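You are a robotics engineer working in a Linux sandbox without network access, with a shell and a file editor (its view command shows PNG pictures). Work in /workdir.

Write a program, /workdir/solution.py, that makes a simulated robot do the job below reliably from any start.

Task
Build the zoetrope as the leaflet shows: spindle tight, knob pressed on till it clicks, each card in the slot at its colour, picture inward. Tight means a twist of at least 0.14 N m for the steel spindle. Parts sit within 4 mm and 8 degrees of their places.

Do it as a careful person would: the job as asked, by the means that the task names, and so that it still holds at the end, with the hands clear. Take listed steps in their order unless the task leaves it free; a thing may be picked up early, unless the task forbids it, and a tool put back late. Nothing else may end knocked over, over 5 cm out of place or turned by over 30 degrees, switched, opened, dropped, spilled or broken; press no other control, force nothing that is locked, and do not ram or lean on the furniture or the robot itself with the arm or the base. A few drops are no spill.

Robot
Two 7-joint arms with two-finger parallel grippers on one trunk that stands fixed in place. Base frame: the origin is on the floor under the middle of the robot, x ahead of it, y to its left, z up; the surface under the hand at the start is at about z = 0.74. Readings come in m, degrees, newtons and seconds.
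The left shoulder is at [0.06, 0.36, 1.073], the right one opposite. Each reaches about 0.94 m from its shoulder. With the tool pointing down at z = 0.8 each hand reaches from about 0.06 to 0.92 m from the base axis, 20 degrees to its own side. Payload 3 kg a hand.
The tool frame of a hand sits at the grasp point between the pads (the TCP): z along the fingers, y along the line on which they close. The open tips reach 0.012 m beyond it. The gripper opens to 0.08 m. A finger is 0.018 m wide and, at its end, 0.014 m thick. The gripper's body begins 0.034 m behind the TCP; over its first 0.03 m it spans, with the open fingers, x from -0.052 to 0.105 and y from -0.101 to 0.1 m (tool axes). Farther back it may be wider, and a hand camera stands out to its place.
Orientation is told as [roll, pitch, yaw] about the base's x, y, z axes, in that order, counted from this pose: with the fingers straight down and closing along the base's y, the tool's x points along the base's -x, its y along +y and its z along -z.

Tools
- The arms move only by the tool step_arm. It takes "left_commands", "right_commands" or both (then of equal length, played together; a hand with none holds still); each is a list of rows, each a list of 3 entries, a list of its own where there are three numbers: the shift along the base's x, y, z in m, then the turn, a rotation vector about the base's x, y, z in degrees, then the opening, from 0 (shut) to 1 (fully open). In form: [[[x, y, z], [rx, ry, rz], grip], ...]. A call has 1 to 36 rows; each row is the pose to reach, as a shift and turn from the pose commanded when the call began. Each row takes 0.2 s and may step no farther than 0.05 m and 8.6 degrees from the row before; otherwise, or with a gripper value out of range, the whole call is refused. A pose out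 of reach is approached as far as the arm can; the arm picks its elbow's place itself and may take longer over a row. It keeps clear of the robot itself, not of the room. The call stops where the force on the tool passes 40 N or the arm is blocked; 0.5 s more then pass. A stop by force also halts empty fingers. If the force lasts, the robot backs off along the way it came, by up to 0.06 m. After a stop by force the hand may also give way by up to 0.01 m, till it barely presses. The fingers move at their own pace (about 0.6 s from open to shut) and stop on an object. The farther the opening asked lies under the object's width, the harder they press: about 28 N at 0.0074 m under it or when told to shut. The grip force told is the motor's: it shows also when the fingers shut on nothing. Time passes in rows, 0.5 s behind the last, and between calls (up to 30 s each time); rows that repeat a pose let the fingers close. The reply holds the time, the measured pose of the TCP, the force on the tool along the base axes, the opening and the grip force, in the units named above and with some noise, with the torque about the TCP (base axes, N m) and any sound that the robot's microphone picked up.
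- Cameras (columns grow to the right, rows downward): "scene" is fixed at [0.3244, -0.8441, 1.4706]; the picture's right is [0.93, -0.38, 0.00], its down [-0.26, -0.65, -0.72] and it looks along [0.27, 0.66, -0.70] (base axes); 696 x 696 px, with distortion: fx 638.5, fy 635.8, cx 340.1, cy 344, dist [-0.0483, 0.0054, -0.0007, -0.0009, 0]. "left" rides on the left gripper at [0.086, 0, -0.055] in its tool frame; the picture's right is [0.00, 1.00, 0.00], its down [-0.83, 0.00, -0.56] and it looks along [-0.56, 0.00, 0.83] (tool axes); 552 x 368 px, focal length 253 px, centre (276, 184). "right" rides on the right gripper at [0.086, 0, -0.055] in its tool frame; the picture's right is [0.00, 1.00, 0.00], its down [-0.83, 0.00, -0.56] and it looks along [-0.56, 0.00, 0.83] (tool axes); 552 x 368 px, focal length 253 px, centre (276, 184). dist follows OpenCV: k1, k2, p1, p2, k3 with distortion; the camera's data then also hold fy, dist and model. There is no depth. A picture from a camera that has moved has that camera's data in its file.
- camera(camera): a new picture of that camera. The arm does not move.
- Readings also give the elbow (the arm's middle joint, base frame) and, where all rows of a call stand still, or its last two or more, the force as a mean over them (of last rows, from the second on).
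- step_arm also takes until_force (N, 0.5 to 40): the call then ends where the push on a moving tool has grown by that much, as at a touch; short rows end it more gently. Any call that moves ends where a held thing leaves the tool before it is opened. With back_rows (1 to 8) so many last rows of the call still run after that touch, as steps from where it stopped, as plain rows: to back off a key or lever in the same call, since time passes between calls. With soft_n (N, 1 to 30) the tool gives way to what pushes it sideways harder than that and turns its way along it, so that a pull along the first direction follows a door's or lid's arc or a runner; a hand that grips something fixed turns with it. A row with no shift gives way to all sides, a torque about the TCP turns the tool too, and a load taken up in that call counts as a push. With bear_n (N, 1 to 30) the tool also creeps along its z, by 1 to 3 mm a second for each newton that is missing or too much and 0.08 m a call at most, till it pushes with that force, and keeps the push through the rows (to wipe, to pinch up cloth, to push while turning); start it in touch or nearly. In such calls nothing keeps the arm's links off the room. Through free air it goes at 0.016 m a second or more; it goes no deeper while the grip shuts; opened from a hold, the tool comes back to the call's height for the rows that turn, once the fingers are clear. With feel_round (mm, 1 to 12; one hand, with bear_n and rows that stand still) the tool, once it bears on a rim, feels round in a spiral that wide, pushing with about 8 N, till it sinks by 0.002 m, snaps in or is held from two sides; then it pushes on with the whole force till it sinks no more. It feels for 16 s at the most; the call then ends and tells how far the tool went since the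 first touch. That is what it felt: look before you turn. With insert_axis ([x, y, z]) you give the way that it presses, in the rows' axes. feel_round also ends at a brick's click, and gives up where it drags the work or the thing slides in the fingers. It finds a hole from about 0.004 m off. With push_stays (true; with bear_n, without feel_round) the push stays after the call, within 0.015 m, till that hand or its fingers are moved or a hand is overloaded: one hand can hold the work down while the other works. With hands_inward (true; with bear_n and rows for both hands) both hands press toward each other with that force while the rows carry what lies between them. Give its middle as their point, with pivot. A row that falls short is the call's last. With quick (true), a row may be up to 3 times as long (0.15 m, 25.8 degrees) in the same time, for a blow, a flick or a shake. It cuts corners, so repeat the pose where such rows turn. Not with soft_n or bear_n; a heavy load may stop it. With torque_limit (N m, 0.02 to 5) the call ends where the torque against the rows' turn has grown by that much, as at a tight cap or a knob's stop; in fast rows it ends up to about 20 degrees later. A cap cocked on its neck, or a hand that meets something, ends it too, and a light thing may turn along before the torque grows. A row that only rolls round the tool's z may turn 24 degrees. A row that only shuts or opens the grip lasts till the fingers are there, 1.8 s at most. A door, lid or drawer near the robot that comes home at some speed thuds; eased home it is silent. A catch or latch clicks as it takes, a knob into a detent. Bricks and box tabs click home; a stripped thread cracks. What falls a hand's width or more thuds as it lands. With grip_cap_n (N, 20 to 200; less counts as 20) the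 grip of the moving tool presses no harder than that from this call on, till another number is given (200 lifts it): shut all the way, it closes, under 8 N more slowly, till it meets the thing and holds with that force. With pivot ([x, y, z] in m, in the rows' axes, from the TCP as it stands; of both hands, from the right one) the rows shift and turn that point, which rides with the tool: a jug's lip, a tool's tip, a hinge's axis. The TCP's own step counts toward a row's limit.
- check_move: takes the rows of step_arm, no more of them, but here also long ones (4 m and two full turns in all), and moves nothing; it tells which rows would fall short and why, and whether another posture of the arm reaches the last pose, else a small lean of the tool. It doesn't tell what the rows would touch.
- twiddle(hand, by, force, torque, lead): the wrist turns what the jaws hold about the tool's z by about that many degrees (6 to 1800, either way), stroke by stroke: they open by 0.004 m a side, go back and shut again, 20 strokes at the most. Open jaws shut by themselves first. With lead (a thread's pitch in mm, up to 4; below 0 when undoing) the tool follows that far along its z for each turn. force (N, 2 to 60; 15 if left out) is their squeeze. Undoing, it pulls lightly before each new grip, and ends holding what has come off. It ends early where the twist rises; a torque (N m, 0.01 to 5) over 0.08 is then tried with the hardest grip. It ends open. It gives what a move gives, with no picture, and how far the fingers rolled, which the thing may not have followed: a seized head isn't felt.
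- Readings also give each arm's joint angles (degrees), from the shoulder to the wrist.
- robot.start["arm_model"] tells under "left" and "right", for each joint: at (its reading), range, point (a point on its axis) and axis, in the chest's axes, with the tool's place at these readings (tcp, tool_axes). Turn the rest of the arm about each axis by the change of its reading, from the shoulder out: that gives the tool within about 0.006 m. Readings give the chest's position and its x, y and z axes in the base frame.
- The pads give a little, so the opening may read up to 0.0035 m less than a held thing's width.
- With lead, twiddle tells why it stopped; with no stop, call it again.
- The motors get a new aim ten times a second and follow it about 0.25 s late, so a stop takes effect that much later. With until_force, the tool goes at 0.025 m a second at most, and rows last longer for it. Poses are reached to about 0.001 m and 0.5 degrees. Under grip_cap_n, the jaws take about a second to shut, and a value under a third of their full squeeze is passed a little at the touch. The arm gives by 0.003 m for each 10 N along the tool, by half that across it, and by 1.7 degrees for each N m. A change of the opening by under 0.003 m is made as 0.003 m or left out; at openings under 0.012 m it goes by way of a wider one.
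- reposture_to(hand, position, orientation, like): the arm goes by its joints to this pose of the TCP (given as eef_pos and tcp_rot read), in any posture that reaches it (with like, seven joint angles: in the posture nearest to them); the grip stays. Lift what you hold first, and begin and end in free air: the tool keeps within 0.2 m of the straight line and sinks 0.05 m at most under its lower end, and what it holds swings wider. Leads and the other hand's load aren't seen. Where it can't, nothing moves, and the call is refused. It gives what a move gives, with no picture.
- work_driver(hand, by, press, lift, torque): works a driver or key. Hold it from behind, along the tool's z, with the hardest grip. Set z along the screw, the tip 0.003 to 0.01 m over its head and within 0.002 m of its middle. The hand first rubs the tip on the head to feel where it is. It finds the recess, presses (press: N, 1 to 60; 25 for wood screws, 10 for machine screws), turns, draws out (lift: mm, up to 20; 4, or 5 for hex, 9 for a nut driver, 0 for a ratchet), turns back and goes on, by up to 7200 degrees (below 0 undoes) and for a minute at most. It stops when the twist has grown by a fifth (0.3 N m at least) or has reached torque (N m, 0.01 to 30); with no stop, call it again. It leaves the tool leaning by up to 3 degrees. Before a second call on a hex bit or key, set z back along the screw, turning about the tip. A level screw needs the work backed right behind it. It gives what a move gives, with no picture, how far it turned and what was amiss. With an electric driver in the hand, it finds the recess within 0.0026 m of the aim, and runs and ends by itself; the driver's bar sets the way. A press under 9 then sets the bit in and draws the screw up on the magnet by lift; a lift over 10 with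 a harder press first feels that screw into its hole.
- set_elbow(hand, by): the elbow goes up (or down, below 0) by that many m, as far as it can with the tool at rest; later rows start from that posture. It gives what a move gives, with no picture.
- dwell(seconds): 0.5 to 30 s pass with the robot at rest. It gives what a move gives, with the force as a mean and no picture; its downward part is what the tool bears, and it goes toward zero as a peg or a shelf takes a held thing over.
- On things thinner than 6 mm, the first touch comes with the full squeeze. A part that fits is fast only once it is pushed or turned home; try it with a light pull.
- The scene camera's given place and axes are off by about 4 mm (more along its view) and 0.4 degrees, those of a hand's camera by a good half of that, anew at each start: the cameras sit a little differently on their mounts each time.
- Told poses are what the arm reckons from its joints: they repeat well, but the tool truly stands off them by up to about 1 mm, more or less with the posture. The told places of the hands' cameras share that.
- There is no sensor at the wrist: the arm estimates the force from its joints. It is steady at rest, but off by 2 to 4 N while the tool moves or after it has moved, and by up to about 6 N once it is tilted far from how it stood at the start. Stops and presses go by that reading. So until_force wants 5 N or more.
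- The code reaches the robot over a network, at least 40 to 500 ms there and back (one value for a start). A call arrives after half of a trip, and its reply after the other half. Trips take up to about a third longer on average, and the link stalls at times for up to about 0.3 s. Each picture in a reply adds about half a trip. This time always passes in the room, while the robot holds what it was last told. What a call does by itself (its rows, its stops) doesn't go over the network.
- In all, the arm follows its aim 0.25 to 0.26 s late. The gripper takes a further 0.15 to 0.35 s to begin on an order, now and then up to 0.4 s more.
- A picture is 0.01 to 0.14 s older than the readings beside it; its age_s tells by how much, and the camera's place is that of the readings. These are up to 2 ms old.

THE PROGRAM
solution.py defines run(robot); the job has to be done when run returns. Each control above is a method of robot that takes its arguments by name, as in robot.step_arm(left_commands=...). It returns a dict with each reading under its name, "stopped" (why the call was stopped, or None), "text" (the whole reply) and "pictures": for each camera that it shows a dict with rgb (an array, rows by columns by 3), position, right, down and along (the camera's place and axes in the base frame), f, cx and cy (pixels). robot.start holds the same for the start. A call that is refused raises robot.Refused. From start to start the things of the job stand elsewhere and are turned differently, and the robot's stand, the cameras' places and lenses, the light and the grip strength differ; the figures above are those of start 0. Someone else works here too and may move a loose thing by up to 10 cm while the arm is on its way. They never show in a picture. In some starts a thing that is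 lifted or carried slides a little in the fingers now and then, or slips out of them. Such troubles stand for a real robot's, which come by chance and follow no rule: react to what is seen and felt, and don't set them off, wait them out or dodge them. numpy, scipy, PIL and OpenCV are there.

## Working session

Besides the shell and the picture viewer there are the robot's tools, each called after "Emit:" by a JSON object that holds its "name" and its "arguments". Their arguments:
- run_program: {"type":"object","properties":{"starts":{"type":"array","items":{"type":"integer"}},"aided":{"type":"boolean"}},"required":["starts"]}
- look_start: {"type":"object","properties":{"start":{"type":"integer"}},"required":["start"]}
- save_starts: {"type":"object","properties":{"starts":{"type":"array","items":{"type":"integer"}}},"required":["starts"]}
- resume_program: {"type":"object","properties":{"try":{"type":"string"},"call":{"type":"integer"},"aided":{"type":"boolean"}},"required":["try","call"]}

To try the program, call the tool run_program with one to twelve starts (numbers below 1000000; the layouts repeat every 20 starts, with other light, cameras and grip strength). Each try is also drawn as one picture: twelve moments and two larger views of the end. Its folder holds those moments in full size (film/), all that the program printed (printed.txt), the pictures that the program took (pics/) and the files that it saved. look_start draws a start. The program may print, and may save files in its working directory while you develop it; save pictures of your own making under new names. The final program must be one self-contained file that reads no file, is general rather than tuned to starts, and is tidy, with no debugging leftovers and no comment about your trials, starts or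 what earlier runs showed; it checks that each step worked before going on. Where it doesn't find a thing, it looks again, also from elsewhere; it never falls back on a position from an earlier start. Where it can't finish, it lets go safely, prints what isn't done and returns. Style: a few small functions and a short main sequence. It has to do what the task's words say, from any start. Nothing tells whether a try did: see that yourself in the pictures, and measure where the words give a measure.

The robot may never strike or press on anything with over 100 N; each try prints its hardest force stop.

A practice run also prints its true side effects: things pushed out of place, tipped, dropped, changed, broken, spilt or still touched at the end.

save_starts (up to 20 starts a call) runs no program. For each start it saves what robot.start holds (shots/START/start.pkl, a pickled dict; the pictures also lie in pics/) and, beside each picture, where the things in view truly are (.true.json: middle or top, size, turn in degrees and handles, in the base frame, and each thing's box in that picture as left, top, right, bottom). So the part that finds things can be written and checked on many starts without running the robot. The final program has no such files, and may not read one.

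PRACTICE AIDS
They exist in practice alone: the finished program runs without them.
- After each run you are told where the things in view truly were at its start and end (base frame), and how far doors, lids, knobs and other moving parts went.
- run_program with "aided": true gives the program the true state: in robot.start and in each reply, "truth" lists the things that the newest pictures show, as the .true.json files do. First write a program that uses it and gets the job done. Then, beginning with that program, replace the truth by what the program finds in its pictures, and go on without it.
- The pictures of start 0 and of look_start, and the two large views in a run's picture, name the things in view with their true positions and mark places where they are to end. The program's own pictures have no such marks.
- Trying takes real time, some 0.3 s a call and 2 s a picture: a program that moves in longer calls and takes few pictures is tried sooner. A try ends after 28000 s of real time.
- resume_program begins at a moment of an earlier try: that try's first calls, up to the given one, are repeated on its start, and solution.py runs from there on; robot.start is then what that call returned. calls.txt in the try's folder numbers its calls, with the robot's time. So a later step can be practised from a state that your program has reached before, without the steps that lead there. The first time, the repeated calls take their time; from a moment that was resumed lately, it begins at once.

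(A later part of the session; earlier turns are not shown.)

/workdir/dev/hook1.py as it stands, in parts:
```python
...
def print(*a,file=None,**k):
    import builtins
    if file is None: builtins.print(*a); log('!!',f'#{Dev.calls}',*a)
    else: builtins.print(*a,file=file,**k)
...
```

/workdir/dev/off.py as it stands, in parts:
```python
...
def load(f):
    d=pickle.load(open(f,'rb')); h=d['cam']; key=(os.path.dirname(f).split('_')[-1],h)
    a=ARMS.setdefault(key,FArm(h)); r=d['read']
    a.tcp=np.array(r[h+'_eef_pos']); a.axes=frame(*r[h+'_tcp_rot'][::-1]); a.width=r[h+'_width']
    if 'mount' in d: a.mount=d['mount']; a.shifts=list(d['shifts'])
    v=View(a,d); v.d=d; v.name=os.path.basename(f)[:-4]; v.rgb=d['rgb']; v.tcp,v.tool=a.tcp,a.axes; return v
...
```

```bash
cd /workdir; cat sol/70_steps.py sol/90_main.py; cat dev/hook1.py dev/mk3.sh
```

```text
def place_foot(bench):
    """Draw the foot nearer if it stands too far for the hands to work all round it."""
    lack = lambda place: max(0.097 - bench.left.spare(place + 0.14 * UP), 0.07 - bench.right.spare(place + 0.14 * UP))
    arm = bench.use(bench.right)
    if not holder(bench):
        if lack(bench.foot.pos) < 0:
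            return
        find_base(bench)
        pick(bench, arm, bench.foot, [])
    cloud, places = bench.obstacles(FOOT)[::3], area((0.5, 0.74), (-0.15, 0.16), TABLE, 0.01)
    room = [min(np.min(apart(cloud, place) - 0.065 - (cloud[:, 2] > 0.8) * 0.05), 0.04)
            - max(lack(place) + 0.03, 0) - 0.05 * apart(place, bench.foot.pos) for place in places]
    carry(arm, places[np.argmax(room)] + 0.015 * UP, arm.ang[0], over=0.83)
    arm.touch(arm.pos - 0.02 * UP, 8)
    bench.foot = Part(FOOT, [*arm.carried().pos[:2], TABLE])
    release(arm, 0.07, 0.07)


def over_base(bench, arm, height, yaw):
    """Carry the held part over the spindle's place, and measure both there. Returns that place."""
    carry(arm, bench.foot.pos * [1, 1, 0] + height * UP, yaw)
    view = arm.look()
    regard(arm, view)
    return watch_base(bench, view)


def stroke(arm, middle):
    """Turn the gripped spindle clockwise through the wrist's range, bearing down on it."""
    arm.move(ang=(middle - 155, *arm.ang[1:]), turn=8.3 if abs(arm.ang[1]) > 0.01 else 23, bear_n=12)


def start_spindle(bench):
    """Set the spindle's stub in the foot and give it a first turn, so that the thread catches."""
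    arm = fetch(bench, SPINDLE)
    middle, caught = arm.easy_yaw(bench.foot.pos), SEATS["spindle"] + THREAD
    axis = over_base(bench, arm, 0.83, middle + 155)
    lower(arm, axis + (caught - 0.003) * UP, middle + 155, caught + 0.0015, 0.006)
    stroke(arm, middle)
    if arm.carried().pos[2] > caught:
        arm.move(ang=(middle + 155, *arm.ang[1:]))
        raise Mishap("the spindle's thread does not catch")
    arm.jaws(0.026)
    arm.held, bench.screwing = None, arm
    bench.guesses.pop(SPINDLE)


def screw_spindle(bench):
    """Screw the spindle down by its shaft, stroke by stroke, till its collar lies on the foot."""
    arm, height = bench.screwing, SEATS["spindle"] + THREAD
    middle, (rise, gap) = arm.easy_yaw(bench.foot.pos), HOLD[SPINDLE]
    for _ in range(12):
        arm.go(bench.foot.pos * [1, 1, 0] + (height + rise) * UP, [arm.ang[0]], gap)
        arm.free(ang=[middle + 155], turn=23)
        view = arm.look()
        axis = watch_base(bench, view)
        spindle = scan(Part(SPINDLE, axis + SEATS["spindle"] * UP), [view], np.arange(-0.001, 0.01, 0.0003)[:, None] * UP)
        before, height = height, fit(spindle, [view], [0, 0, 0.001, 0, 0, 0], reaches=(3, 2)).pos[2]
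        arm.free(axis + (height + rise) * UP)
        shut_on(arm, spindle, SPINDLE.width)
        arm.held, start = None, arm.tcp[2]  # it is fast in the foot, not a load to be lifted
        stroke(arm, middle)
        stalled = before - height < 0.3 * PITCH or start - arm.tcp[2] > 2.2 * PITCH
        arm.jaws(gap)
        if stalled and height < SEATS["spindle"] + 0.0035:
            return arm.free([*arm.pos[:2], 0.92])
    raise Mishap("the spindle does not screw down")


def tighten_spindle(bench):
    """Turn the spindle by its collar, with a light grip that slips once it is tight, till that is felt twice."""
    arm = bench.use(bench.right)
    arm.go(bench.foot.pos * [1, 1, 0] + 0.9 * UP, [arm.easy_yaw(bench.foot.pos) + 100], 0.048)
    collar, cloud = watch_base(bench, arm.look()) + 0.7915 * UP, bench.obstacles(FOOT, SPINDLE)
    room = lambda yaw: min(0.01, *[clearance(cloud, collar, (yaw - turn, 55), 0.048) for turn in (0, 20, 45)])
    yaw = max(arm.easy_yaw(collar) + np.arange(135, 60, -15), key=room)
    back = collar - 0.05 * frame(yaw, 55)[:, 2]
    arm.go(back, (yaw, 55), over=0.9)
    felt = 0
    for _ in range(12):
        arm.free(collar, (yaw, 55), step=0.012)
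        arm.jaws(0.0, grip_cap_n=22)
        if not 0.024 < arm.width < 0.031:
            break
        arm.plan(collar - 0.005 * UP, step=0.002).move(ang=(yaw - 45, 55), turn=4, hold=2)
        loaded = arm.torque[2]
        arm.move(gap=0.048, hold=2)
        felt = felt + 1 if abs(loaded - arm.torque[2]) > 0.16 else 0
        if felt == 2:
            break
    arm.jaws(0.048, grip_cap_n=200)
    arm.plan(arm.pos - 0.05 * arm.axes[:, 2], step=0.015).free([*arm.pos[:2] - 0.05 * arm.axes[:2, 2], 0.92])
    if felt < 2:
        raise Mishap("the spindle does not feel tight")


def seated(bench, arm, shape):
    """Check by a picture that a ring or knob sits in its place."""
    view = arm.look()
    part = follow(Part(shape, watch_base(bench, view) + SEATS[shape.name] * UP), [view], 0.001)
    if part.score < SURE[shape] or apart(part.pos, bench.foot.pos) > 0.0025:
        raise Mishap(f"the {shape.name} does not sit in its place")
    bench.guesses.pop(shape)


def fit_ring(bench):
    """Thread the ring on the spindle and let it go just over the collar."""
    arm = fetch(bench, RING)
    yaw = heading(bench.foot.pos - arm.shoulder)
    axis = over_base(bench, arm, 0.87, yaw)
    lower(arm, axis + (SPINDLE_TIP - 0.031 - arm.held.pos[2]) * UP, yaw, SPINDLE_TIP + 0.005, 0.01)
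    release(arm, 0.04, 0.07)
    seated(bench, arm, RING)


def fit_dish(bench):
    """Thread the dish on the spindle. It hides the foot, so it is let go only once it is felt to rest."""
    if holder(bench):
        find_base(bench)
    arm = fetch(bench, DISH)
    yaw = heading(bench.foot.pos - arm.shoulder)
    carry(arm, bench.foot.pos * [1, 1, 0] + 0.86 * UP, yaw)
    regard(arm, arm.look())
    if not lower(arm, bench.foot.pos * [1, 1, 0] + (SEATS["dish"] - 0.006) * UP, yaw, SPINDLE_TIP, 0.01):
        raise Mishap("the dish finds no spindle")
    release(arm, 0.05, 0.09)
    dish = spot_dish([arm.look()], bench.foot.pos + grid(0.02, 0.004), SEATS["dish"])
    if dish.score < SURE[DISH] or apart(dish.pos, bench.foot.pos) > 0.003:
        raise Mishap("the dish does not sit in its place")
    bench.dish = dish


def fit_knob(bench):
    """Set the knob on the spindle's tip, as far as it goes lightly."""
    arm = fetch(bench, KNOB)
    yaw = heading(bench.foot.pos - arm.shoulder)
    axis = over_base(bench, arm, 0.885, yaw)
    lower(arm, axis + SEATS["knob"] * UP, yaw, SPINDLE_TIP + 0.009, 0.0075)
    release(arm, 0.04, 0.06)


def press_knob(bench):
    """Press on the knob with the shut fingers till it clicks."""
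    arm = min(bench.arms, key=lambda arm: apart(arm.pos, bench.foot.pos))
    bench.use(arm).go(bench.foot.pos * [1, 1, 0] + 0.91 * UP, [heading(bench.foot.pos - arm.shoulder)], 0.0)
    home = watch_base(bench, arm.look()) + (SEATS["knob"] + 0.009 + 0.012) * UP
    arm.free(home + 0.008 * UP)
    for depth in np.arange(0.002, 0.021, 0.002):
        if not arm.clicked and arm.force[2] < 31:
            arm.move(home - depth * UP, step=0.0015, hold=2)
    arm.free([*arm.pos[:2], 0.91], gap=0.04)
    if not arm.clicked:
        raise Mishap("the knob does not click")
    seated(bench, arm, KNOB)


def slot_of(dish, colour):
    """The card of a colour as it is to stand, its picture inward."""
    side = dish.rot @ slot_side(list(COLOURS).index(colour))
    return Part(CARD, np.r_[(dish.pos + SLOT_RING * side)[:2], SEATS["card"]], turned(heading(side)))


def fetch_card(bench, arm, colour):
    """Take a card from the rack, after a look at its face, so that the wrist is at ease there and at its slot."""
    if colour not in bench.cards:
        survey_cards(bench)
    if colour not in bench.cards:
        raise Mishap(f"the {colour} card is not to be found")
    known, slot = bench.cards[colour], slot_of(bench.dish, colour)
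    turn = heading(slot.rot[:, 0]) - heading(known.rot[:, 0])
    strain = lambda yaw: max(abs(yaw - arm.easy_yaw(known.pos)), abs(wrapped(yaw + turn - arm.easy_yaw(slot.pos))))
    choice = np.argmin([strain(grip.ang[0]) for grip in grips(arm, known)])
    grip = grips(arm, known)[choice]
    arm.go(grip.pos + 0.05 * UP - 0.055 * known.rot[:, 0], grip.ang, grip.gap)
    view = arm.look()
    card = follow(known, [view], 0.01)
    if card.score < 0.48 or colour not in name_cards([card], [view], list(bench.cards)):
        bench.cards = {}
        raise Mishap(f"the {colour} card is no longer where it was")
    if not shows_picture(card, view):
        bench.cards[colour] = Part(CARD, card.pos, turned(heading(card.rot[:, 0]) + 180))
        raise Mishap(f"the {colour} card shows its back")
    card = Part(CARD, np.r_[card.at(-0.075 * UP)[:2], RACK_TOP], turned(heading(card.rot[:, 0])))
    bench.cards = {name: Part(CARD, other.pos + card.pos - known.pos, other.rot)
                   for name, other in bench.cards.items() if name != colour}
    grasp(arm, card, grips(arm, card)[choice])


def fit_card(bench, colour):
    """Stand a card in the slot at its colour."""
    arm = bench.use(bench.left)
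    if holder(bench):
        show_card(bench, arm)
    else:
        fetch_card(bench, arm, colour)
    yaw_at = lambda slot: wrapped(heading(slot.rot[:, 0]) - 90 * np.sign(arm.held.rot[1, 0]), arm.easy_yaw(slot.pos))
    slot = slot_of(bench.dish, colour)
    carry(arm, slot.pos + 0.035 * UP, yaw_at(slot), over=0.98)
    watch_base(bench, arm.look())
    slot = slot_of(bench.dish, colour)
    lower(arm, slot.pos - 0.002 * UP, yaw_at(slot), SEATS["card"] + 0.013, 0.008)
    release(arm, 0.016, 0.05)
    view = arm.look()
    watch_base(bench, view)
    slot = slot_of(bench.dish, colour)
    leans = [Part(CARD, slot.at([0.084 * np.sin(np.radians(lean)), 0, 0]), turned(heading(slot.rot[:, 0]), lean))
             for lean in range(-6, 7)]
    if ranked(scan(card, [view], grid(0.001, 0.001), 1.0) for card in leans)[0].score < SURE[CARD]:
        raise Mishap(f"the {colour} card does not stand in its slot")


def recover(bench):
    """After a mishap, take the hands up into free air; one without a load opens first."""
    holder(bench)
    for arm in bench.arms:
        if arm.pos[2] < 0.9:
            if not arm.held and arm.gap < 0.015:
                arm.jaws(arm.width + 0.015, grip_cap_n=200)
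            arm.plan(arm.pos + 0.02 * UP, step=0.01).free([*arm.pos[:2], 0.94])
        arm.unwind(60)


def attempt(bench, name, step, *args):
    """Do a step, starting it anew after a mishap. Tells whether it is done."""
    for count in range(5):
        try:
            if count:
                recover(bench)
            step(bench, *args)
            bench.built.append(name)
            return True
        except (Mishap, bench.robot.Refused) as mishap:
            print(f"{name}: {mishap}")
    return False


def run(robot):
    bench = Bench(robot)
    steps = [("survey", survey), ("foot", place_foot), ("right camera", calibrate, bench.right),
             ("left camera", calibrate, bench.left), ("spindle", start_spindle), ("screwing", screw_spindle),
             ("tightening", tighten_spindle), ("ring", fit_ring), ("dish", fit_dish), ("knob", fit_knob),
             ("click", press_knob)]
    cards = [(colour, fit_card, colour) for colour in COLOURS]
    if all(attempt(bench, *step) for step in steps):
        for card in cards:
            attempt(bench, *card)
    for arm in bench.arms:
        arm.park()
    missing = [name for name, *_ in steps + cards if name not in bench.built]
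    print("Not done: " + ", ".join(missing) if missing else "The zoetrope is built.")


# ---- dev hook
import os, sys, pickle, time, traceback, copy
np.set_printoptions(precision=4,suppress=True,linewidth=250)
LOG=open('log.txt','a') if os.path.exists('printed.txt') else sys.stdout
def log(*a): print(*a,file=LOG,flush=True)
class Dev: truth=None; n=0; calls=0; t=0; known={}
class Spy:
    def __init__(s,robot): s._r=robot; s.start=robot.start; s.Refused=robot.Refused; Dev.truth=robot.start.get('truth'); Dev.last=robot.start
    def __getattr__(s,name):
        f=getattr(s._r,name)
        def g(**k):
            r=f(**k); Dev.calls+=1
            if r.get('truth'): Dev.truth=r['truth']
            if 'left_eef_pos' in r:
                Dev.last=r; Dev.t=r['t']
                ex=[l[:200] for l in r['text'].split('\n') if not l.startswith(('left','right','chest','t:','stops so','stopped','truth'))]
                if ex and any(ex): log('      text',Dev.calls,ex,r.get('heard'))
                for kk in r:
                    if 'out of reach' in kk:
                        h=kk.split()[0]; log('      REACH',Dev.calls,h,r[kk][:230],r[h+'_eef_pos'],r[h+'_tcp_rot'],r[h+'_joint angles'])
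                for h in ('left','right'):
                    a=getattr(getattr(Dev,'bench',None),h,None)
                    if a is not None and a.held and r.get('truth'):
                        ax=frame(*r[h+'_tcp_rot'][::-1]); tcp=np.array(r[h+'_eef_pos'])
                        c=[t for t in r['truth'] if t['name'].split()[-1]==a.held.shape.name]
                        if c:
                            t=min(c,key=lambda t:np.linalg.norm(t['centre']-tcp)); rel=(t['centre']-tcp)@ax; o=Dev.known.get(h)
                            if 'release' not in [f.name for f in traceback.extract_stack()] and o and o[0]==t['name'] and o[2]==Dev.calls-1 and np.linalg.norm(rel-o[1])>.002: log('      SLIDE',Dev.calls,t['name'][:8],((rel-o[1])*1000).round(1),'tilt',t['tilt'],'z',tcp[2],traceback.extract_stack()[-4].name,traceback.extract_stack()[-5].name)
                            Dev.known[h]=(t['name'],rel,Dev.calls)
                if name=='reposture_to': log('      swing',Dev.calls,k['hand'][0],np.round(k['position'],2),np.round(r[k['hand']+'_joint angles']).astype(int),traceback.extract_stack()[-3].name)
                fr=[f.name for f in traceback.extract_stack()]
                if any(v in fr for v in VERBOSE):
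                    h='left' if 'left_commands' in k else 'right'; tr={t['name'].split()[-1]:t for t in Dev.truth or []}
                    log('      .',Dev.calls,fr[-4:-2][0],h[0],r[h+'_eef_pos'],r[h+'_tcp_rot'],'w',r[h+'_width'],'F',r[h+'_contact_force'],'T',r[h+'_ft_torque'][2],[tr[n]['yaw'] for n in ('foot','spindle') if n in tr])
                if r['stopped'] and "row's line" not in r['stopped']: log('      STOP',Dev.calls,r['stopped'][:200])
            if name=='camera':
                c=k['camera']; d=dict(r['pictures'][c]); a=getattr(Dev.bench,c)
                d.update(read={k:v for k,v in Dev.last.items() if k not in('pictures','text','arm_model','truth')},truth=Dev.truth,cam=c,mount=a.mount,shifts=a.shifts[:12],held=a.held and (a.held.shape.name,a.held.pos,a.held.rot),call=Dev.calls)
                tag=sys._getframe(2).f_code.co_name; tag=sys._getframe(3).f_code.co_name if tag=='look_at' else tag
                pickle.dump(d,open(f'p{Dev.n:03d}_{c}_{tag}.pkl','wb')); Dev.n+=1
            return r
        return g
TO={'foot':-.017,'spindle':-.021,'dish':-.015,'card':.042}
def terr(p):
    if p is None: return 'None'
    s=f'{p.shape.name} {p.pos} s{p.score:.2f}'
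    c=[t for t in Dev.truth or [] if p.shape.name in t['name'].split()[-1:]]
    if c:
        o=p.pos-TO.get(p.shape.name,0)*p.axis; t=min(c,key=lambda t:np.linalg.norm(t['centre']-o)); s+=f" err{((o-t['centre'])*1000).round(1)} tilt{t['tilt']}"
    return s
def wrap(name,after):
    f=globals()[name]
    def g(*a,**k):
        r=f(*a,**k)
        try: log('  ',f'#{Dev.calls} p{Dev.n-1}',name,after(r,*a))
        except Exception: log(traceback.format_exc())
        return r
    globals()[name]=g
wrap('survey_parts',lambda r,b,*a:'\n      '.join([terr(b.foot),terr(b.dish)]+[terr(g[0])+' '+str([round(float(p.score),2) for p in g[1:]]) for g in b.guesses.values() if g]))
wrap('survey_cards',lambda r,b,*a:' '.join(f'{n[:3]}{c.score:.2f}' for n,c in b.cards.items()))
wrap('calibrate',lambda r,b,a:f'{terr(b.foot)} {(a.mount[:3]*1000).round(1)} {np.degrees(a.mount[3:]).round(2)}')
wrap('inspect',lambda r,*a:terr(r[0]))
wrap('shut_on',lambda r,a,p,w:f'{terr(p)} w{a.width} ang{a.ang.round()} held{(a.held.pos*1000).round(1)}')
wrap('watch_base',lambda r,b,v:terr(b.dish if 'dish' in b.built else b.foot))
wrap('lower',lambda r,a,g,*x:f'{terr(a.carried())} above{(a.carried().pos[2]-g[2])*1000:.1f} F{a.force}')
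_regard=regard
def regard(arm,view):
    h=arm.held; e=terr(arm.carried()); _regard(arm,view)
    log('  ',f'#{Dev.calls} p{Dev.n-1} regard',e[e.find('err'):],'->',terr(arm.carried()),f'{arm.looks.score:.2f}','d',((arm.held.pos-h.pos)*1000).round(1),'pitch',round(upright(arm,0)[1],1))
_attempt=attempt
_lower=lower
def lower(arm,goal,*a):
    try: return _lower(arm,goal,*a)
    except Mishap:
        if arm.held: log('   lower failed',terr(arm.carried()),goal,arm.force,arm.joints)
        raise
def attempt(bench,name,*a):
    if name in bench.built: return True
    Dev.bench=bench; log(f'== {name} #{Dev.calls} t{Dev.t} real{time.time()-Dev.t0:.0f}'); save_state(bench,name)
    r=_attempt(bench,name,*a)
    if name==STOP_AFTER: raise SystemExit
    return r
def print(*a,file=None,**k):
    import builtins
    if file is None: builtins.print(*a); log('!!',f'#{Dev.calls}',*a)
    else: builtins.print(*a,file=file,**k)
SH={s.name:s for s in (FOOT,SPINDLE,RING,KNOB,DISH,CARD)}
class Pk(pickle.Pickler):
    def persistent_id(s,o):
        if isinstance(o,Spy): return ('robot',)
        if isinstance(o,(Turned,Dish,Card)): return ('shape',o.name)
        if isinstance(o,type) and o.__name__ in ('Part','Arm','Bench','Grip'): return ('cls',o.__name__)
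class Up(pickle.Unpickler):
    def persistent_load(s,p): return Dev.robot if p[0]=='robot' else SH[p[1]] if p[0]=='shape' else globals()[p[1]]
def save_state(b,name):
    for a in b.arms: a.reply={k:v for k,v in a.reply.items() if k not in('pictures','arm_model')}
    with open(f'state_{Dev.calls}.st','wb') as f: Pk(f).dump(b)
def T(n): return next((t for t in Dev.truth if t['name'].startswith(n) or t['name'].endswith(n)),None)
def st(a,tag): log(tag,a.side[0],'t',Dev.t,a.tcp,np.array(a.reply[a.side+'_tcp_rot']),'w',a.width,'F',a.force)
def tc(n): t=T(n); return t and (t['centre'],t['yaw'],t['tilt'])
STOP_AFTER=RESUME=None
VERBOSE=[]
wrap('show_card',lambda r,b,a:terr(a.carried())+str(a.held.pos))
_sp=shows_picture
def shows_picture(card,view):
    log('   card',terr(card),card_tone(card,[view]).round(),np.ptp(card_patch(card, view, 0.042, 0.068)[:, 1]).round()); return _sp(card,view)
_run=run
def run(robot):
    Dev.t0=time.time()
    Dev.robot=Spy(robot)
    global RESUME
    Dev.start=int(os.getcwd().split('start')[-1]) if 'start' in os.getcwd() else -1
    if robot.start['t']>0 and not RESUME:
        import glob
        for d in sorted(glob.glob(f'/workdir/runs/*_start{Dev.start}'))[::-1]:
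            if os.path.exists(d+'/calls.txt') and not RESUME:
                for l in open(d+'/calls.txt'):
                    w=l.split()
                    if len(w)>2 and w[0].isdigit() and abs(float(w[1])-robot.start['t'])<.35 and os.path.exists(f'{d}/state_{w[0]}.st'): RESUME=(os.path.basename(d),int(w[0]))
        log('resume',RESUME,robot.start['t'])
    if RESUME:
        b=Up(open('/workdir/runs/%s/state_%d.st'%RESUME,'rb')).load(); Dev.calls=RESUME[1]; Dev.bench=b
        for a in b.arms: a.joints=np.array(robot.start[a.side+'_joint angles']) if a.side+'_joint angles' in robot.start else a.joints
        Bench.__new__=lambda c,r:b; Bench.__init__=lambda s,r:None
    try: _run(Dev.robot)
    except SystemExit: pass
    except Exception: log(traceback.format_exc()); raise
    log('end',Dev.t,Dev.calls,time.time()-Dev.t0)
#!/bin/bash
# mk3.sh [extra.py...] : solution = sol/* + hook + extras
cd /workdir; cat sol/*.py dev/hook1.py "$@" > solution.py; python -m py_compile solution.py
```

```bash
cd /workdir; cat dev/off.py dev/topdown.py dev/ed.py; ls runs | tail -30; ls runs/025_start10 | head -30
```

```text
# offline helpers: exec the solution parts, load pickles as Views
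import sys,glob,pickle,os,time,numpy as np,cv2
os.chdir('/workdir')
for _f in sorted(glob.glob('sol/*.py')): exec(compile(open(_f).read(),_f,'exec'))
np.set_printoptions(precision=4,suppress=True,linewidth=200)
class FArm:
    def __init__(s,side): s.side=side; s.shifts=[]; s.mount=np.zeros(6)
ARMS={}
def load(f):
    d=pickle.load(open(f,'rb')); h=d['cam']; key=(os.path.dirname(f).split('_')[-1],h)
    a=ARMS.setdefault(key,FArm(h)); r=d['read']
    a.tcp=np.array(r[h+'_eef_pos']); a.axes=frame(*r[h+'_tcp_rot'][::-1]); a.width=r[h+'_width']
    if 'mount' in d: a.mount=d['mount']; a.shifts=list(d['shifts'])
    v=View(a,d); v.d=d; v.name=os.path.basename(f)[:-4]; v.rgb=d['rgb']; v.tcp,v.tool=a.tcp,a.axes; return v
def loads(pat):
    vs=[load(f) for f in sorted(glob.glob('runs/'+pat+'.pkl'))]
    for v in vs: v.mount=None
    return vs
def truth(vs,n):
    for v in vs[::-1]:
        for t in v.d['truth'] or []:
            if t['name'].endswith(n) or t['name'].startswith(n+' '): return t
def crop(v,P,pts=None,half=.03,size=300,txt=''):
    c=v.project(np.array(P)); h=half*v.focal/np.linalg.norm(np.array(P)-v.eye); s=size/(2*h)
    M=np.array([[s,0,size/2-s*c[0]],[0,s,size/2-s*c[1]]]); im=cv2.warpAffine(np.ascontiguousarray(v.rgb[...,::-1]),M,(size,size),flags=cv2.INTER_CUBIC)
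    if pts is not None:
        for q in v.project(pts): cv2.circle(im,tuple(np.int32(np.round((M@[*q,1])*16)).tolist()),16,(0,255,0),-1,cv2.LINE_AA,4)
    cv2.putText(im,txt or v.name,(3,12),0,.4,(0,255,255),1); return im
def sheet(ims,cols,out):
    H=max(i.shape[0] for i in ims);W=max(i.shape[1] for i in ims); S=np.zeros((H*((len(ims)+cols-1)//cols),W*cols,3),np.uint8)
    for k,i in enumerate(ims): S[k//cols*H:k//cols*H+i.shape[0],k%cols*W:k%cols*W+i.shape[1]]=i if i.ndim==3 else i[...,None]
    cv2.imwrite('v/'+out+'.png',S)
def cal(s,h):
    vs=loads(f'018_start{s}/p*{h}_cal')
    if vs: fit(Part(FOOT,np.r_[truth(vs,'foot')['centre'][:2],.74]),vs,[.01,.01,0,0,0,0],calibrate=vs[0].arm,reaches=(10,6,4,3,2,2))
SH={s.name:s for s in (FOOT,SPINDLE,RING,KNOB,DISH,CARD)}
def held(v):
    n,p,r=v.d['held']; return Part(SH[n],v.tcp+v.tool@p,v.tool@r)
def get(run,*ns): return [loads(f'{run}/p{n:03d}*')[0] for n in ns]
def show(v,part,half=.03,size=300): return crop(v,part.pos,part.outline(v)[0][::2],half,size,v.name[:24])
import pickle,sys,numpy as np,cv2,json
def top(s,z=.74,res=.004):
    st=pickle.load(open(f'/workdir/shots/{s}/start.pkl','rb')); p=st['pictures']['scene']
    xs=np.arange(1.15,0.0,-res); ys=np.arange(.95,-.85,-res); X,Y=np.meshgrid(xs,ys,indexing='ij'); P=np.dstack([X,Y,0*X+z])-p['position']
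    R=np.array([p['right'],p['down'],p['along']]); L=P@R.T; u=L[...,0]/L[...,2]; v=L[...,1]/L[...,2]; r2=u*u+v*v; k=p.get('dist',[0]*5); d=1+k[0]*r2+k[1]*r2*r2
    im=cv2.remap(np.ascontiguousarray(p['rgb'][...,::-1]),np.float32(p['f']*u*d+p['cx']),np.float32(p.get('fy',p['f'])*v*d+p['cy']),cv2.INTER_LINEAR)
    for x in (.3,.4): im[int((1.15-x)/res),::4]=(0,255,0)
    for y in (-.5,0,.5): im[::4,int((.95-y)/res)]=(0,255,0)
    cv2.putText(im,str(s),(3,15),0,.6,(0,255,255),2); return im
ims=[top(s) for s in map(int,sys.argv[1:])]
cv2.imwrite('/workdir/v/top.png',np.vstack([np.hstack(ims[i:i+3]) for i in range(0,len(ims),3)]))
import re
def sub(f,a,b):
    f='/workdir/'+f; s=open(f).read(); assert s.count(a)==1,(f,a,s.count(a)); open(f,'w').write(s.replace(a,b))
def put(f,name,text):
    """replace top-level def (text may be '' to delete or hold several defs)"""
    f='/workdir/'+f; s=open(f).read()
    m=re.search(r'^def '+name+r'\(.*?(?=^\S|\Z)',s,re.S|re.M); assert m,name
    t=text.strip('\n'); tail='\n' if m.end()==len(s) else '\n\n\n'
    s=s[:m.start()]+(t+tail if t else '')+s[m.end():]; open(f,'w').write(s.rstrip('\n')+'\n')
018_start5
019_start8
020_start1
020_start18
020_start4
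020_start8
021_start18
022_start10
022_start13
022_start18
022_start3
022_start4
022_start8
023_start1
024_start8
025_start0
025_start10
025_start11
025_start12
025_start13
025_start14
025_start2
025_start3
025_start5
025_start6
025_start7
025_start9
026_start7
027_start2
028_start7
calls.txt
film
film.png
log.txt
p000_right_sweep.pkl
p001_right_sweep.pkl
p002_right_sweep.pkl
p003_right_sweep.pkl
p004_right_sweep.pkl
p005_right_sweep.pkl
p006_left_sweep.pkl
p007_left_sweep.pkl
p008_left_sweep.pkl
p009_left_sweep.pkl
p010_right_<lambda>.pkl
p011_right_<lambda>.pkl
p012_right_pick.pkl
p013_right_grasp.pkl
p014_right_calibrate.pkl
p015_right_calibrate.pkl
p016_right_calibrate.pkl
p017_right_calibrate.pkl
p018_right_calibrate.pkl
p019_right_calibrate.pkl
p020_left_calibrate.pkl
p021_left_calibrate.pkl
p022_left_calibrate.pkl
p023_left_calibrate.pkl
p024_left_calibrate.pkl
p025_left_calibrate.pkl
```

View /workdir/start0/pics/000_scene.png

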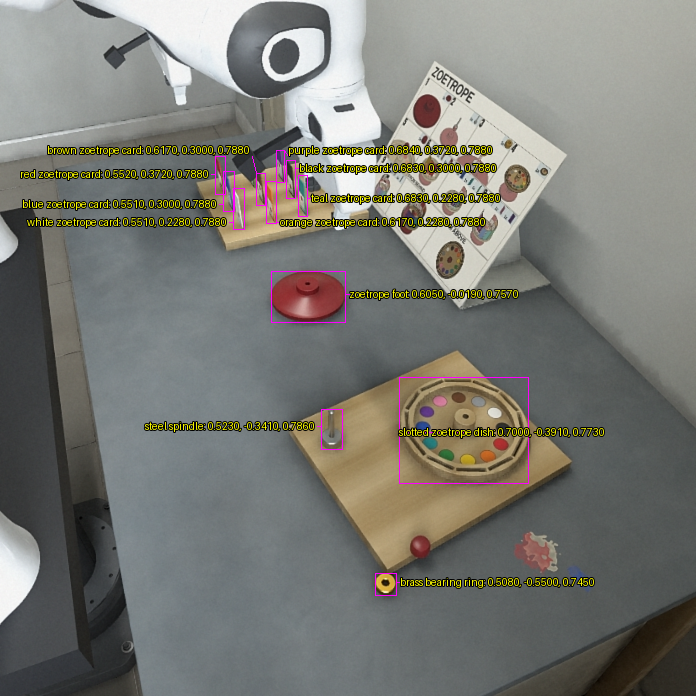

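```bash
cd /workdir; grep -H "STOP\|SLIDE" runs/02*/log.txt | cut -c1-230 | head -50; cat > /tmp/a.py <<'E'
import glob,pickle,numpy as np
for d in sorted(glob.glob('/workdir/runs/02[0-5]_*')):
    fs=sorted(glob.glob(d+'/p*.pkl'))
    if not fs: continue
    first={};last={}
    for f in fs[::3]+fs[-1:]:
        for t in pickle.load(open(f,'rb'))['truth'] or []:
            first.setdefault(t['name'],t); last[t['name']]=t
    o=[f"{n.split()[0]} {np.round(t['centre'],3)} tilt{t['tilt']}" for n,t in last.items() if 'card' in n and (t['tilt'] or 0)>10]
    r=[n for n in first if 'card' not in n]
    print(d[-11:],o)
print(r)
E
python /tmp/a.py
```

```text
runs/020_start1/log.txt:      STOP 73 stopped in row 20 (left hand): the held thing left the tool; the commanded pose is now the measured one
runs/020_start1/log.txt:      STOP 281 stopped in row 3 (right hand): it sank and bears again, or is held from two sides; the commanded pose is now the measured one
runs/020_start1/log.txt:      STOP 288 stopped in row 3 (right hand): it sank and bears again, or is held from two sides; the commanded pose is now the measured one
runs/020_start8/log.txt:      STOP 167 stopped in row 3 (right hand): it sank and bears again, or is held from two sides; the commanded pose is now the measured one
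runs/020_start8/log.txt:      STOP 212 stopped in row 3 (right hand): it sank and bears again, or is held from two sides; the commanded pose is now the measured one
runs/020_start8/log.txt:      STOP 219 stopped in row 3 (right hand): it sank and bears again, or is held from two sides; the commanded pose is now the measured one
runs/022_start18/log.txt:      STOP 236 stopped in row 3 (left hand): it sank and bears again, or is held from two sides; the commanded pose is now the measured one
runs/022_start18/log.txt:      STOP 422 stopped in row 13 (left hand): the held thing left the tool; the commanded pose is now the measured one
runs/022_start4/log.txt:      STOP 249 stopped in row 3 (right hand): it sank and bears again, or is held from two sides; the commanded pose is now the measured one
runs/022_start4/log.txt:      STOP 386 stopped in row 11 (left hand): the held thing left the tool; the commanded pose is now the measured one
runs/022_start8/log.txt:      STOP 167 stopped in row 3 (right hand): it sank and bears again, or is held from two sides; the commanded pose is now the measured one
runs/022_start8/log.txt:      STOP 207 stopped in row 3 (right hand): it sank and bears again, or is held from two sides; the commanded pose is now the measured one
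runs/023_start1/log.txt:      STOP 62 stopped in row 10 (left hand): the force on the tool passed its limit at 40 N (the readings are from after the stop); the commanded pose is now the measured one
runs/025_start0/log.txt:      SLIDE 72 steel sp [0.8 1.9 0.2] tilt 0 z 0.8244 stroke start_spindle
runs/025_start0/log.txt:      SLIDE 73 steel sp [ 0.3 -2.4 -0.6] tilt 0 z 0.8238 stroke start_spindle
runs/025_start0/log.txt:      SLIDE 186 brass be [-1.4  1.3  7.6] tilt 0 z 0.8091 jaws release
runs/025_start0/log.txt:      STOP 224 stopped in row 3 (right hand): it sank and bears again, or is held from two sides; the commanded pose is now the measured one
runs/025_start0/log.txt:      SLIDE 250 red zoet [-0.5 -1.6 -3. ] tilt 2 z 0.8785 jaws release
runs/025_start0/log.txt:      SLIDE 264 orange z [ 0.6 -0.7 -2.1] tilt 2 z 0.8794 jaws release
runs/025_start0/log.txt:      SLIDE 278 yellow z [ 1.5 -1.6 -3.1] tilt 2 z 0.8782 jaws release
runs/025_start0/log.txt:      SLIDE 292 green zo [-0.6 -2.  -2. ] tilt 3 z 0.8793 jaws release
runs/025_start0/log.txt:      SLIDE 306 teal zoe [-0.8  2.1 -2.8] tilt 5 z 0.8783 jaws release
runs/025_start0/log.txt:      SLIDE 321 blue zoe [-0.7 -1.  -2.1] tilt 2 z 0.8796 jaws release
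runs/025_start0/log.txt:      SLIDE 377 brown zo [ 0.1 -1.9 -2. ] tilt 3 z 0.879 jaws release
runs/025_start0/log.txt:      SLIDE 391 grey zoe [ 0.3 -1.3 -3. ] tilt 2 z 0.8777 jaws release
runs/025_start0/log.txt:      SLIDE 405 white zo [-0.  -0.9 -2.1] tilt 2 z 0.8797 jaws release
runs/025_start0/log.txt:      SLIDE 419 black zo [ 1.1  3.9 -2.5] tilt 5 z 0.8787 jaws release
runs/025_start10/log.txt:      SLIDE 184 brass be [-6.5 -0.4  2.1] tilt 0 z 0.7587 jaws release
runs/025_start10/log.txt:      SLIDE 206 brass be [-0.  -0.1  8.1] tilt 0 z 0.8095 jaws release
runs/025_start10/log.txt:      STOP 244 stopped in row 3 (right hand): it sank and bears again, or is held from two sides; the commanded pose is now the measured one
runs/025_start10/log.txt:      SLIDE 287 orange z [-0.3 -2.4 -2. ] tilt 2 z 0.88 jaws release
runs/025_start10/log.txt:      SLIDE 296 yellow z [-0.6  2.6 -0. ] tilt 1 z 0.9833 free go
runs/025_start10/log.txt:      SLIDE 485 yellow z [-1.4 -2.8 21.1] tilt 4 z 0.9006 jaws release
runs/025_start10/log.txt:      STOP 686 stopped in row 23 (left hand): the force on the tool passed its limit at 44 N (the readings are from after the stop); the commanded pose is now the measured one
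runs/025_start11/log.txt:      SLIDE 207 brass be [-0.8  0.7  8.1] tilt 0 z 0.8091 jaws release
runs/025_start11/log.txt:      STOP 245 stopped in row 3 (right hand): it sank and bears again, or is held from two sides; the commanded pose is now the measured one
runs/025_start11/log.txt:      SLIDE 271 red zoet [ 0.5 -1.3 -2. ] tilt 2 z 0.8792 jaws release
runs/025_start11/log.txt:      SLIDE 285 orange z [-0.4 -2.8 -1. ] tilt 5 z 0.8792 jaws release
runs/025_start11/log.txt:      SLIDE 299 yellow z [-0.3  3.  -1.9] tilt 5 z 0.8794 jaws release
runs/025_start11/log.txt:      SLIDE 327 teal zoe [ 1.2 -3.  -1.9] tilt 5 z 0.8787 jaws release
runs/025_start11/log.txt:      SLIDE 341 blue zoe [ 1.2 -1.9 -2. ] tilt 4 z 0.8793 jaws release
runs/025_start11/log.txt:      SLIDE 355 purple z [ 1.2  0.5 -3.1] tilt 1 z 0.8786 jaws release
runs/025_start11/log.txt:      SLIDE 370 pink zoe [-0.7  0.7 -2.3] tilt 1 z 0.8788 jaws release
runs/025_start11/log.txt:      SLIDE 384 brown zo [-0.3  2.  -3. ] tilt 2 z 0.878 jaws release
runs/025_start11/log.txt:      SLIDE 399 grey zoe [-0.6  1.4 -2. ] tilt 2 z 0.8799 jaws release
runs/025_start11/log.txt:      SLIDE 413 white zo [ 0.5 -0.8 -2. ] tilt 2 z 0.8796 jaws release
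runs/025_start12/log.txt:      SLIDE 172 brass be [-0.1  0.1  8.1] tilt 0 z 0.8093 jaws release
runs/025_start12/log.txt:      STOP 210 stopped in row 3 (right hand): it sank and bears again, or is held from two sides; the commanded pose is now the measured one
runs/025_start12/log.txt:      SLIDE 237 red zoet [ 0.3  1.3 -2.2] tilt 1 z 0.8793 jaws release
runs/025_start12/log.txt:      SLIDE 251 orange z [-0. -3. -2.] tilt 4 z 0.8794 jaws release
/020_start1 ['brown [0.663 0.07  0.881] tilt20']
020_start18 []
/020_start4 []
/020_start8 []
022_start10 []
022_start13 []
022_start18 ['black [0.712 0.107 0.741] tilt90']
/022_start3 []
/022_start4 ['brown [0.5   0.149 0.757] tilt68']
/022_start8 []
/023_start1 ['red [0.456 0.135 0.772] tilt90']
/024_start8 []
/025_start0 []
025_start10 ['orange [0.475 0.095 0.741] tilt90', 'green [0.646 0.204 0.846] tilt29', 'teal [0.516 0.281 0.802] tilt27', 'blue [0.664 0.296 0.824] tilt27', 'purple [0.592 0.168 0.846] tilt29', 'pink [0.462 0.243 0.802] tilt22', 'brown [0.608 0.261 0.824] tilt28', 'grey [0.537 0.133 0.846] tilt29', 'white [0.626 0.354 0.802] tilt28', 'black [0.553 0.224 0.824] tilt28']
025_start11 []
025_start12 []
025_start13 []
025_start14 []
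/025_start2 []
/025_start3 []
/025_start5 []
/025_start6 []
/025_start7 []
/025_start9 []
['zoetrope foot', 'brass bearing ring', 'slotted zoetrope dish', 'spindle knob', 'steel spindle']
```

```bash
cd /workdir; grep -H "held thing left" runs/02*/log.txt runs/02*/printed.txt | cut -c1-150 | sort -u | head -20; for r in 022_start18:422 022_start4:386 020_start1:73; do d=${r%:*}; n=${r#*:}; echo $d; awk -v n=$n '$1>=n-4 && $1<=n+1' runs/$d/calls.txt | cut -c1-200; done; grep -n -B6 -A3 "left the tool" runs/025_start9/log.txt | cut -c1-200 | head -30
```

```text
runs/020_start1/log.txt:      STOP 73 stopped in row 20 (left hand): the held thing left the tool; the commanded pose is now the measured one
runs/020_start1/log.txt:!! #73 spindle: the left arm stopped in row 20 (left hand): the held thing left the tool; the commanded pose is now the measur
runs/020_start1/printed.txt:spindle: the left arm stopped in row 20 (left hand): the held thing left the tool; the commanded pose is now the measured 
runs/022_start18/log.txt:      STOP 422 stopped in row 13 (left hand): the held thing left the tool; the commanded pose is now the measured one
runs/022_start18/log.txt:!! #422 black: the left arm stopped in row 13 (left hand): the held thing left the tool; the commanded pose is now the measur
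runs/022_start18/printed.txt:black: the left arm stopped in row 13 (left hand): the held thing left the tool; the commanded pose is now the measured o
runs/022_start4/log.txt:      STOP 386 stopped in row 11 (left hand): the held thing left the tool; the commanded pose is now the measured one
runs/022_start4/log.txt:!! #386 brown: the left arm stopped in row 11 (left hand): the held thing left the tool; the commanded pose is now the measure
runs/022_start4/printed.txt:brown: the left arm stopped in row 11 (left hand): the held thing left the tool; the commanded pose is now the measured on
runs/025_start9/log.txt:      STOP 81 stopped (left hand): the held thing left the tool; the commanded pose is now the measured one
022_start18
418 887.3 s step_arm
419 889.8 s step_arm
420 891.4 s step_arm
421 893.5 s step_arm
422 897.0 s step_arm
423 900.5 s step_arm
022_start4
382 729.9 s step_arm
383 731.0 s step_arm
384 733.0 s step_arm
385 735.0 s step_arm
386 737.6 s step_arm
387 740.4 s step_arm
020_start1
69 126.3 s step_arm
70 127.9 s step_arm
71 129.5 s step_arm
72 132.1 s step_arm
73 138.3 s step_arm
74 141.1 s step_arm
25-   #74 p26 shut_on spindle [ 0.5019 -0.0205  1.0236] s0.00 err[ 0.9 -0.5  0.8] tilt89 w0.0078 ang[ -90. -102.    0.] held[ 7.5  0.  36.2]
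26-   #75 p27 regard err[ 0.5 -0.5  0.8] tilt89 -> spindle [ 0.5015 -0.0205  1.0236] s0.00 err[ 0.5 -0.5  0.8] tilt89 0.33 d [0. 0. 0.] pitch -12.2
27-      swing 80 r [ 0.38 -0.38  0.99] [ -4 -35   0 165   0  50  -3] park
28-      text 81 ['heard: thud'] thud
29-      SLIDE 81 steel sp [ -7.6  41.6 257.7] tilt 82 z 1.027 fetch start_spindle
30-      swing 81 l [0.55 0.12 1.04] [ -6   0  35 128  -1  45   8] hand_over
31:      STOP 81 stopped (left hand): the held thing left the tool; the commanded pose is now the measured one
32-!! #81 spindle: row 1 steps farther than a row can; nothing moved
33-!! #81 spindle: row 1 steps farther than a row can; nothing moved
34-!! #81 spindle: row 1 steps farther than a row can; nothing moved
```

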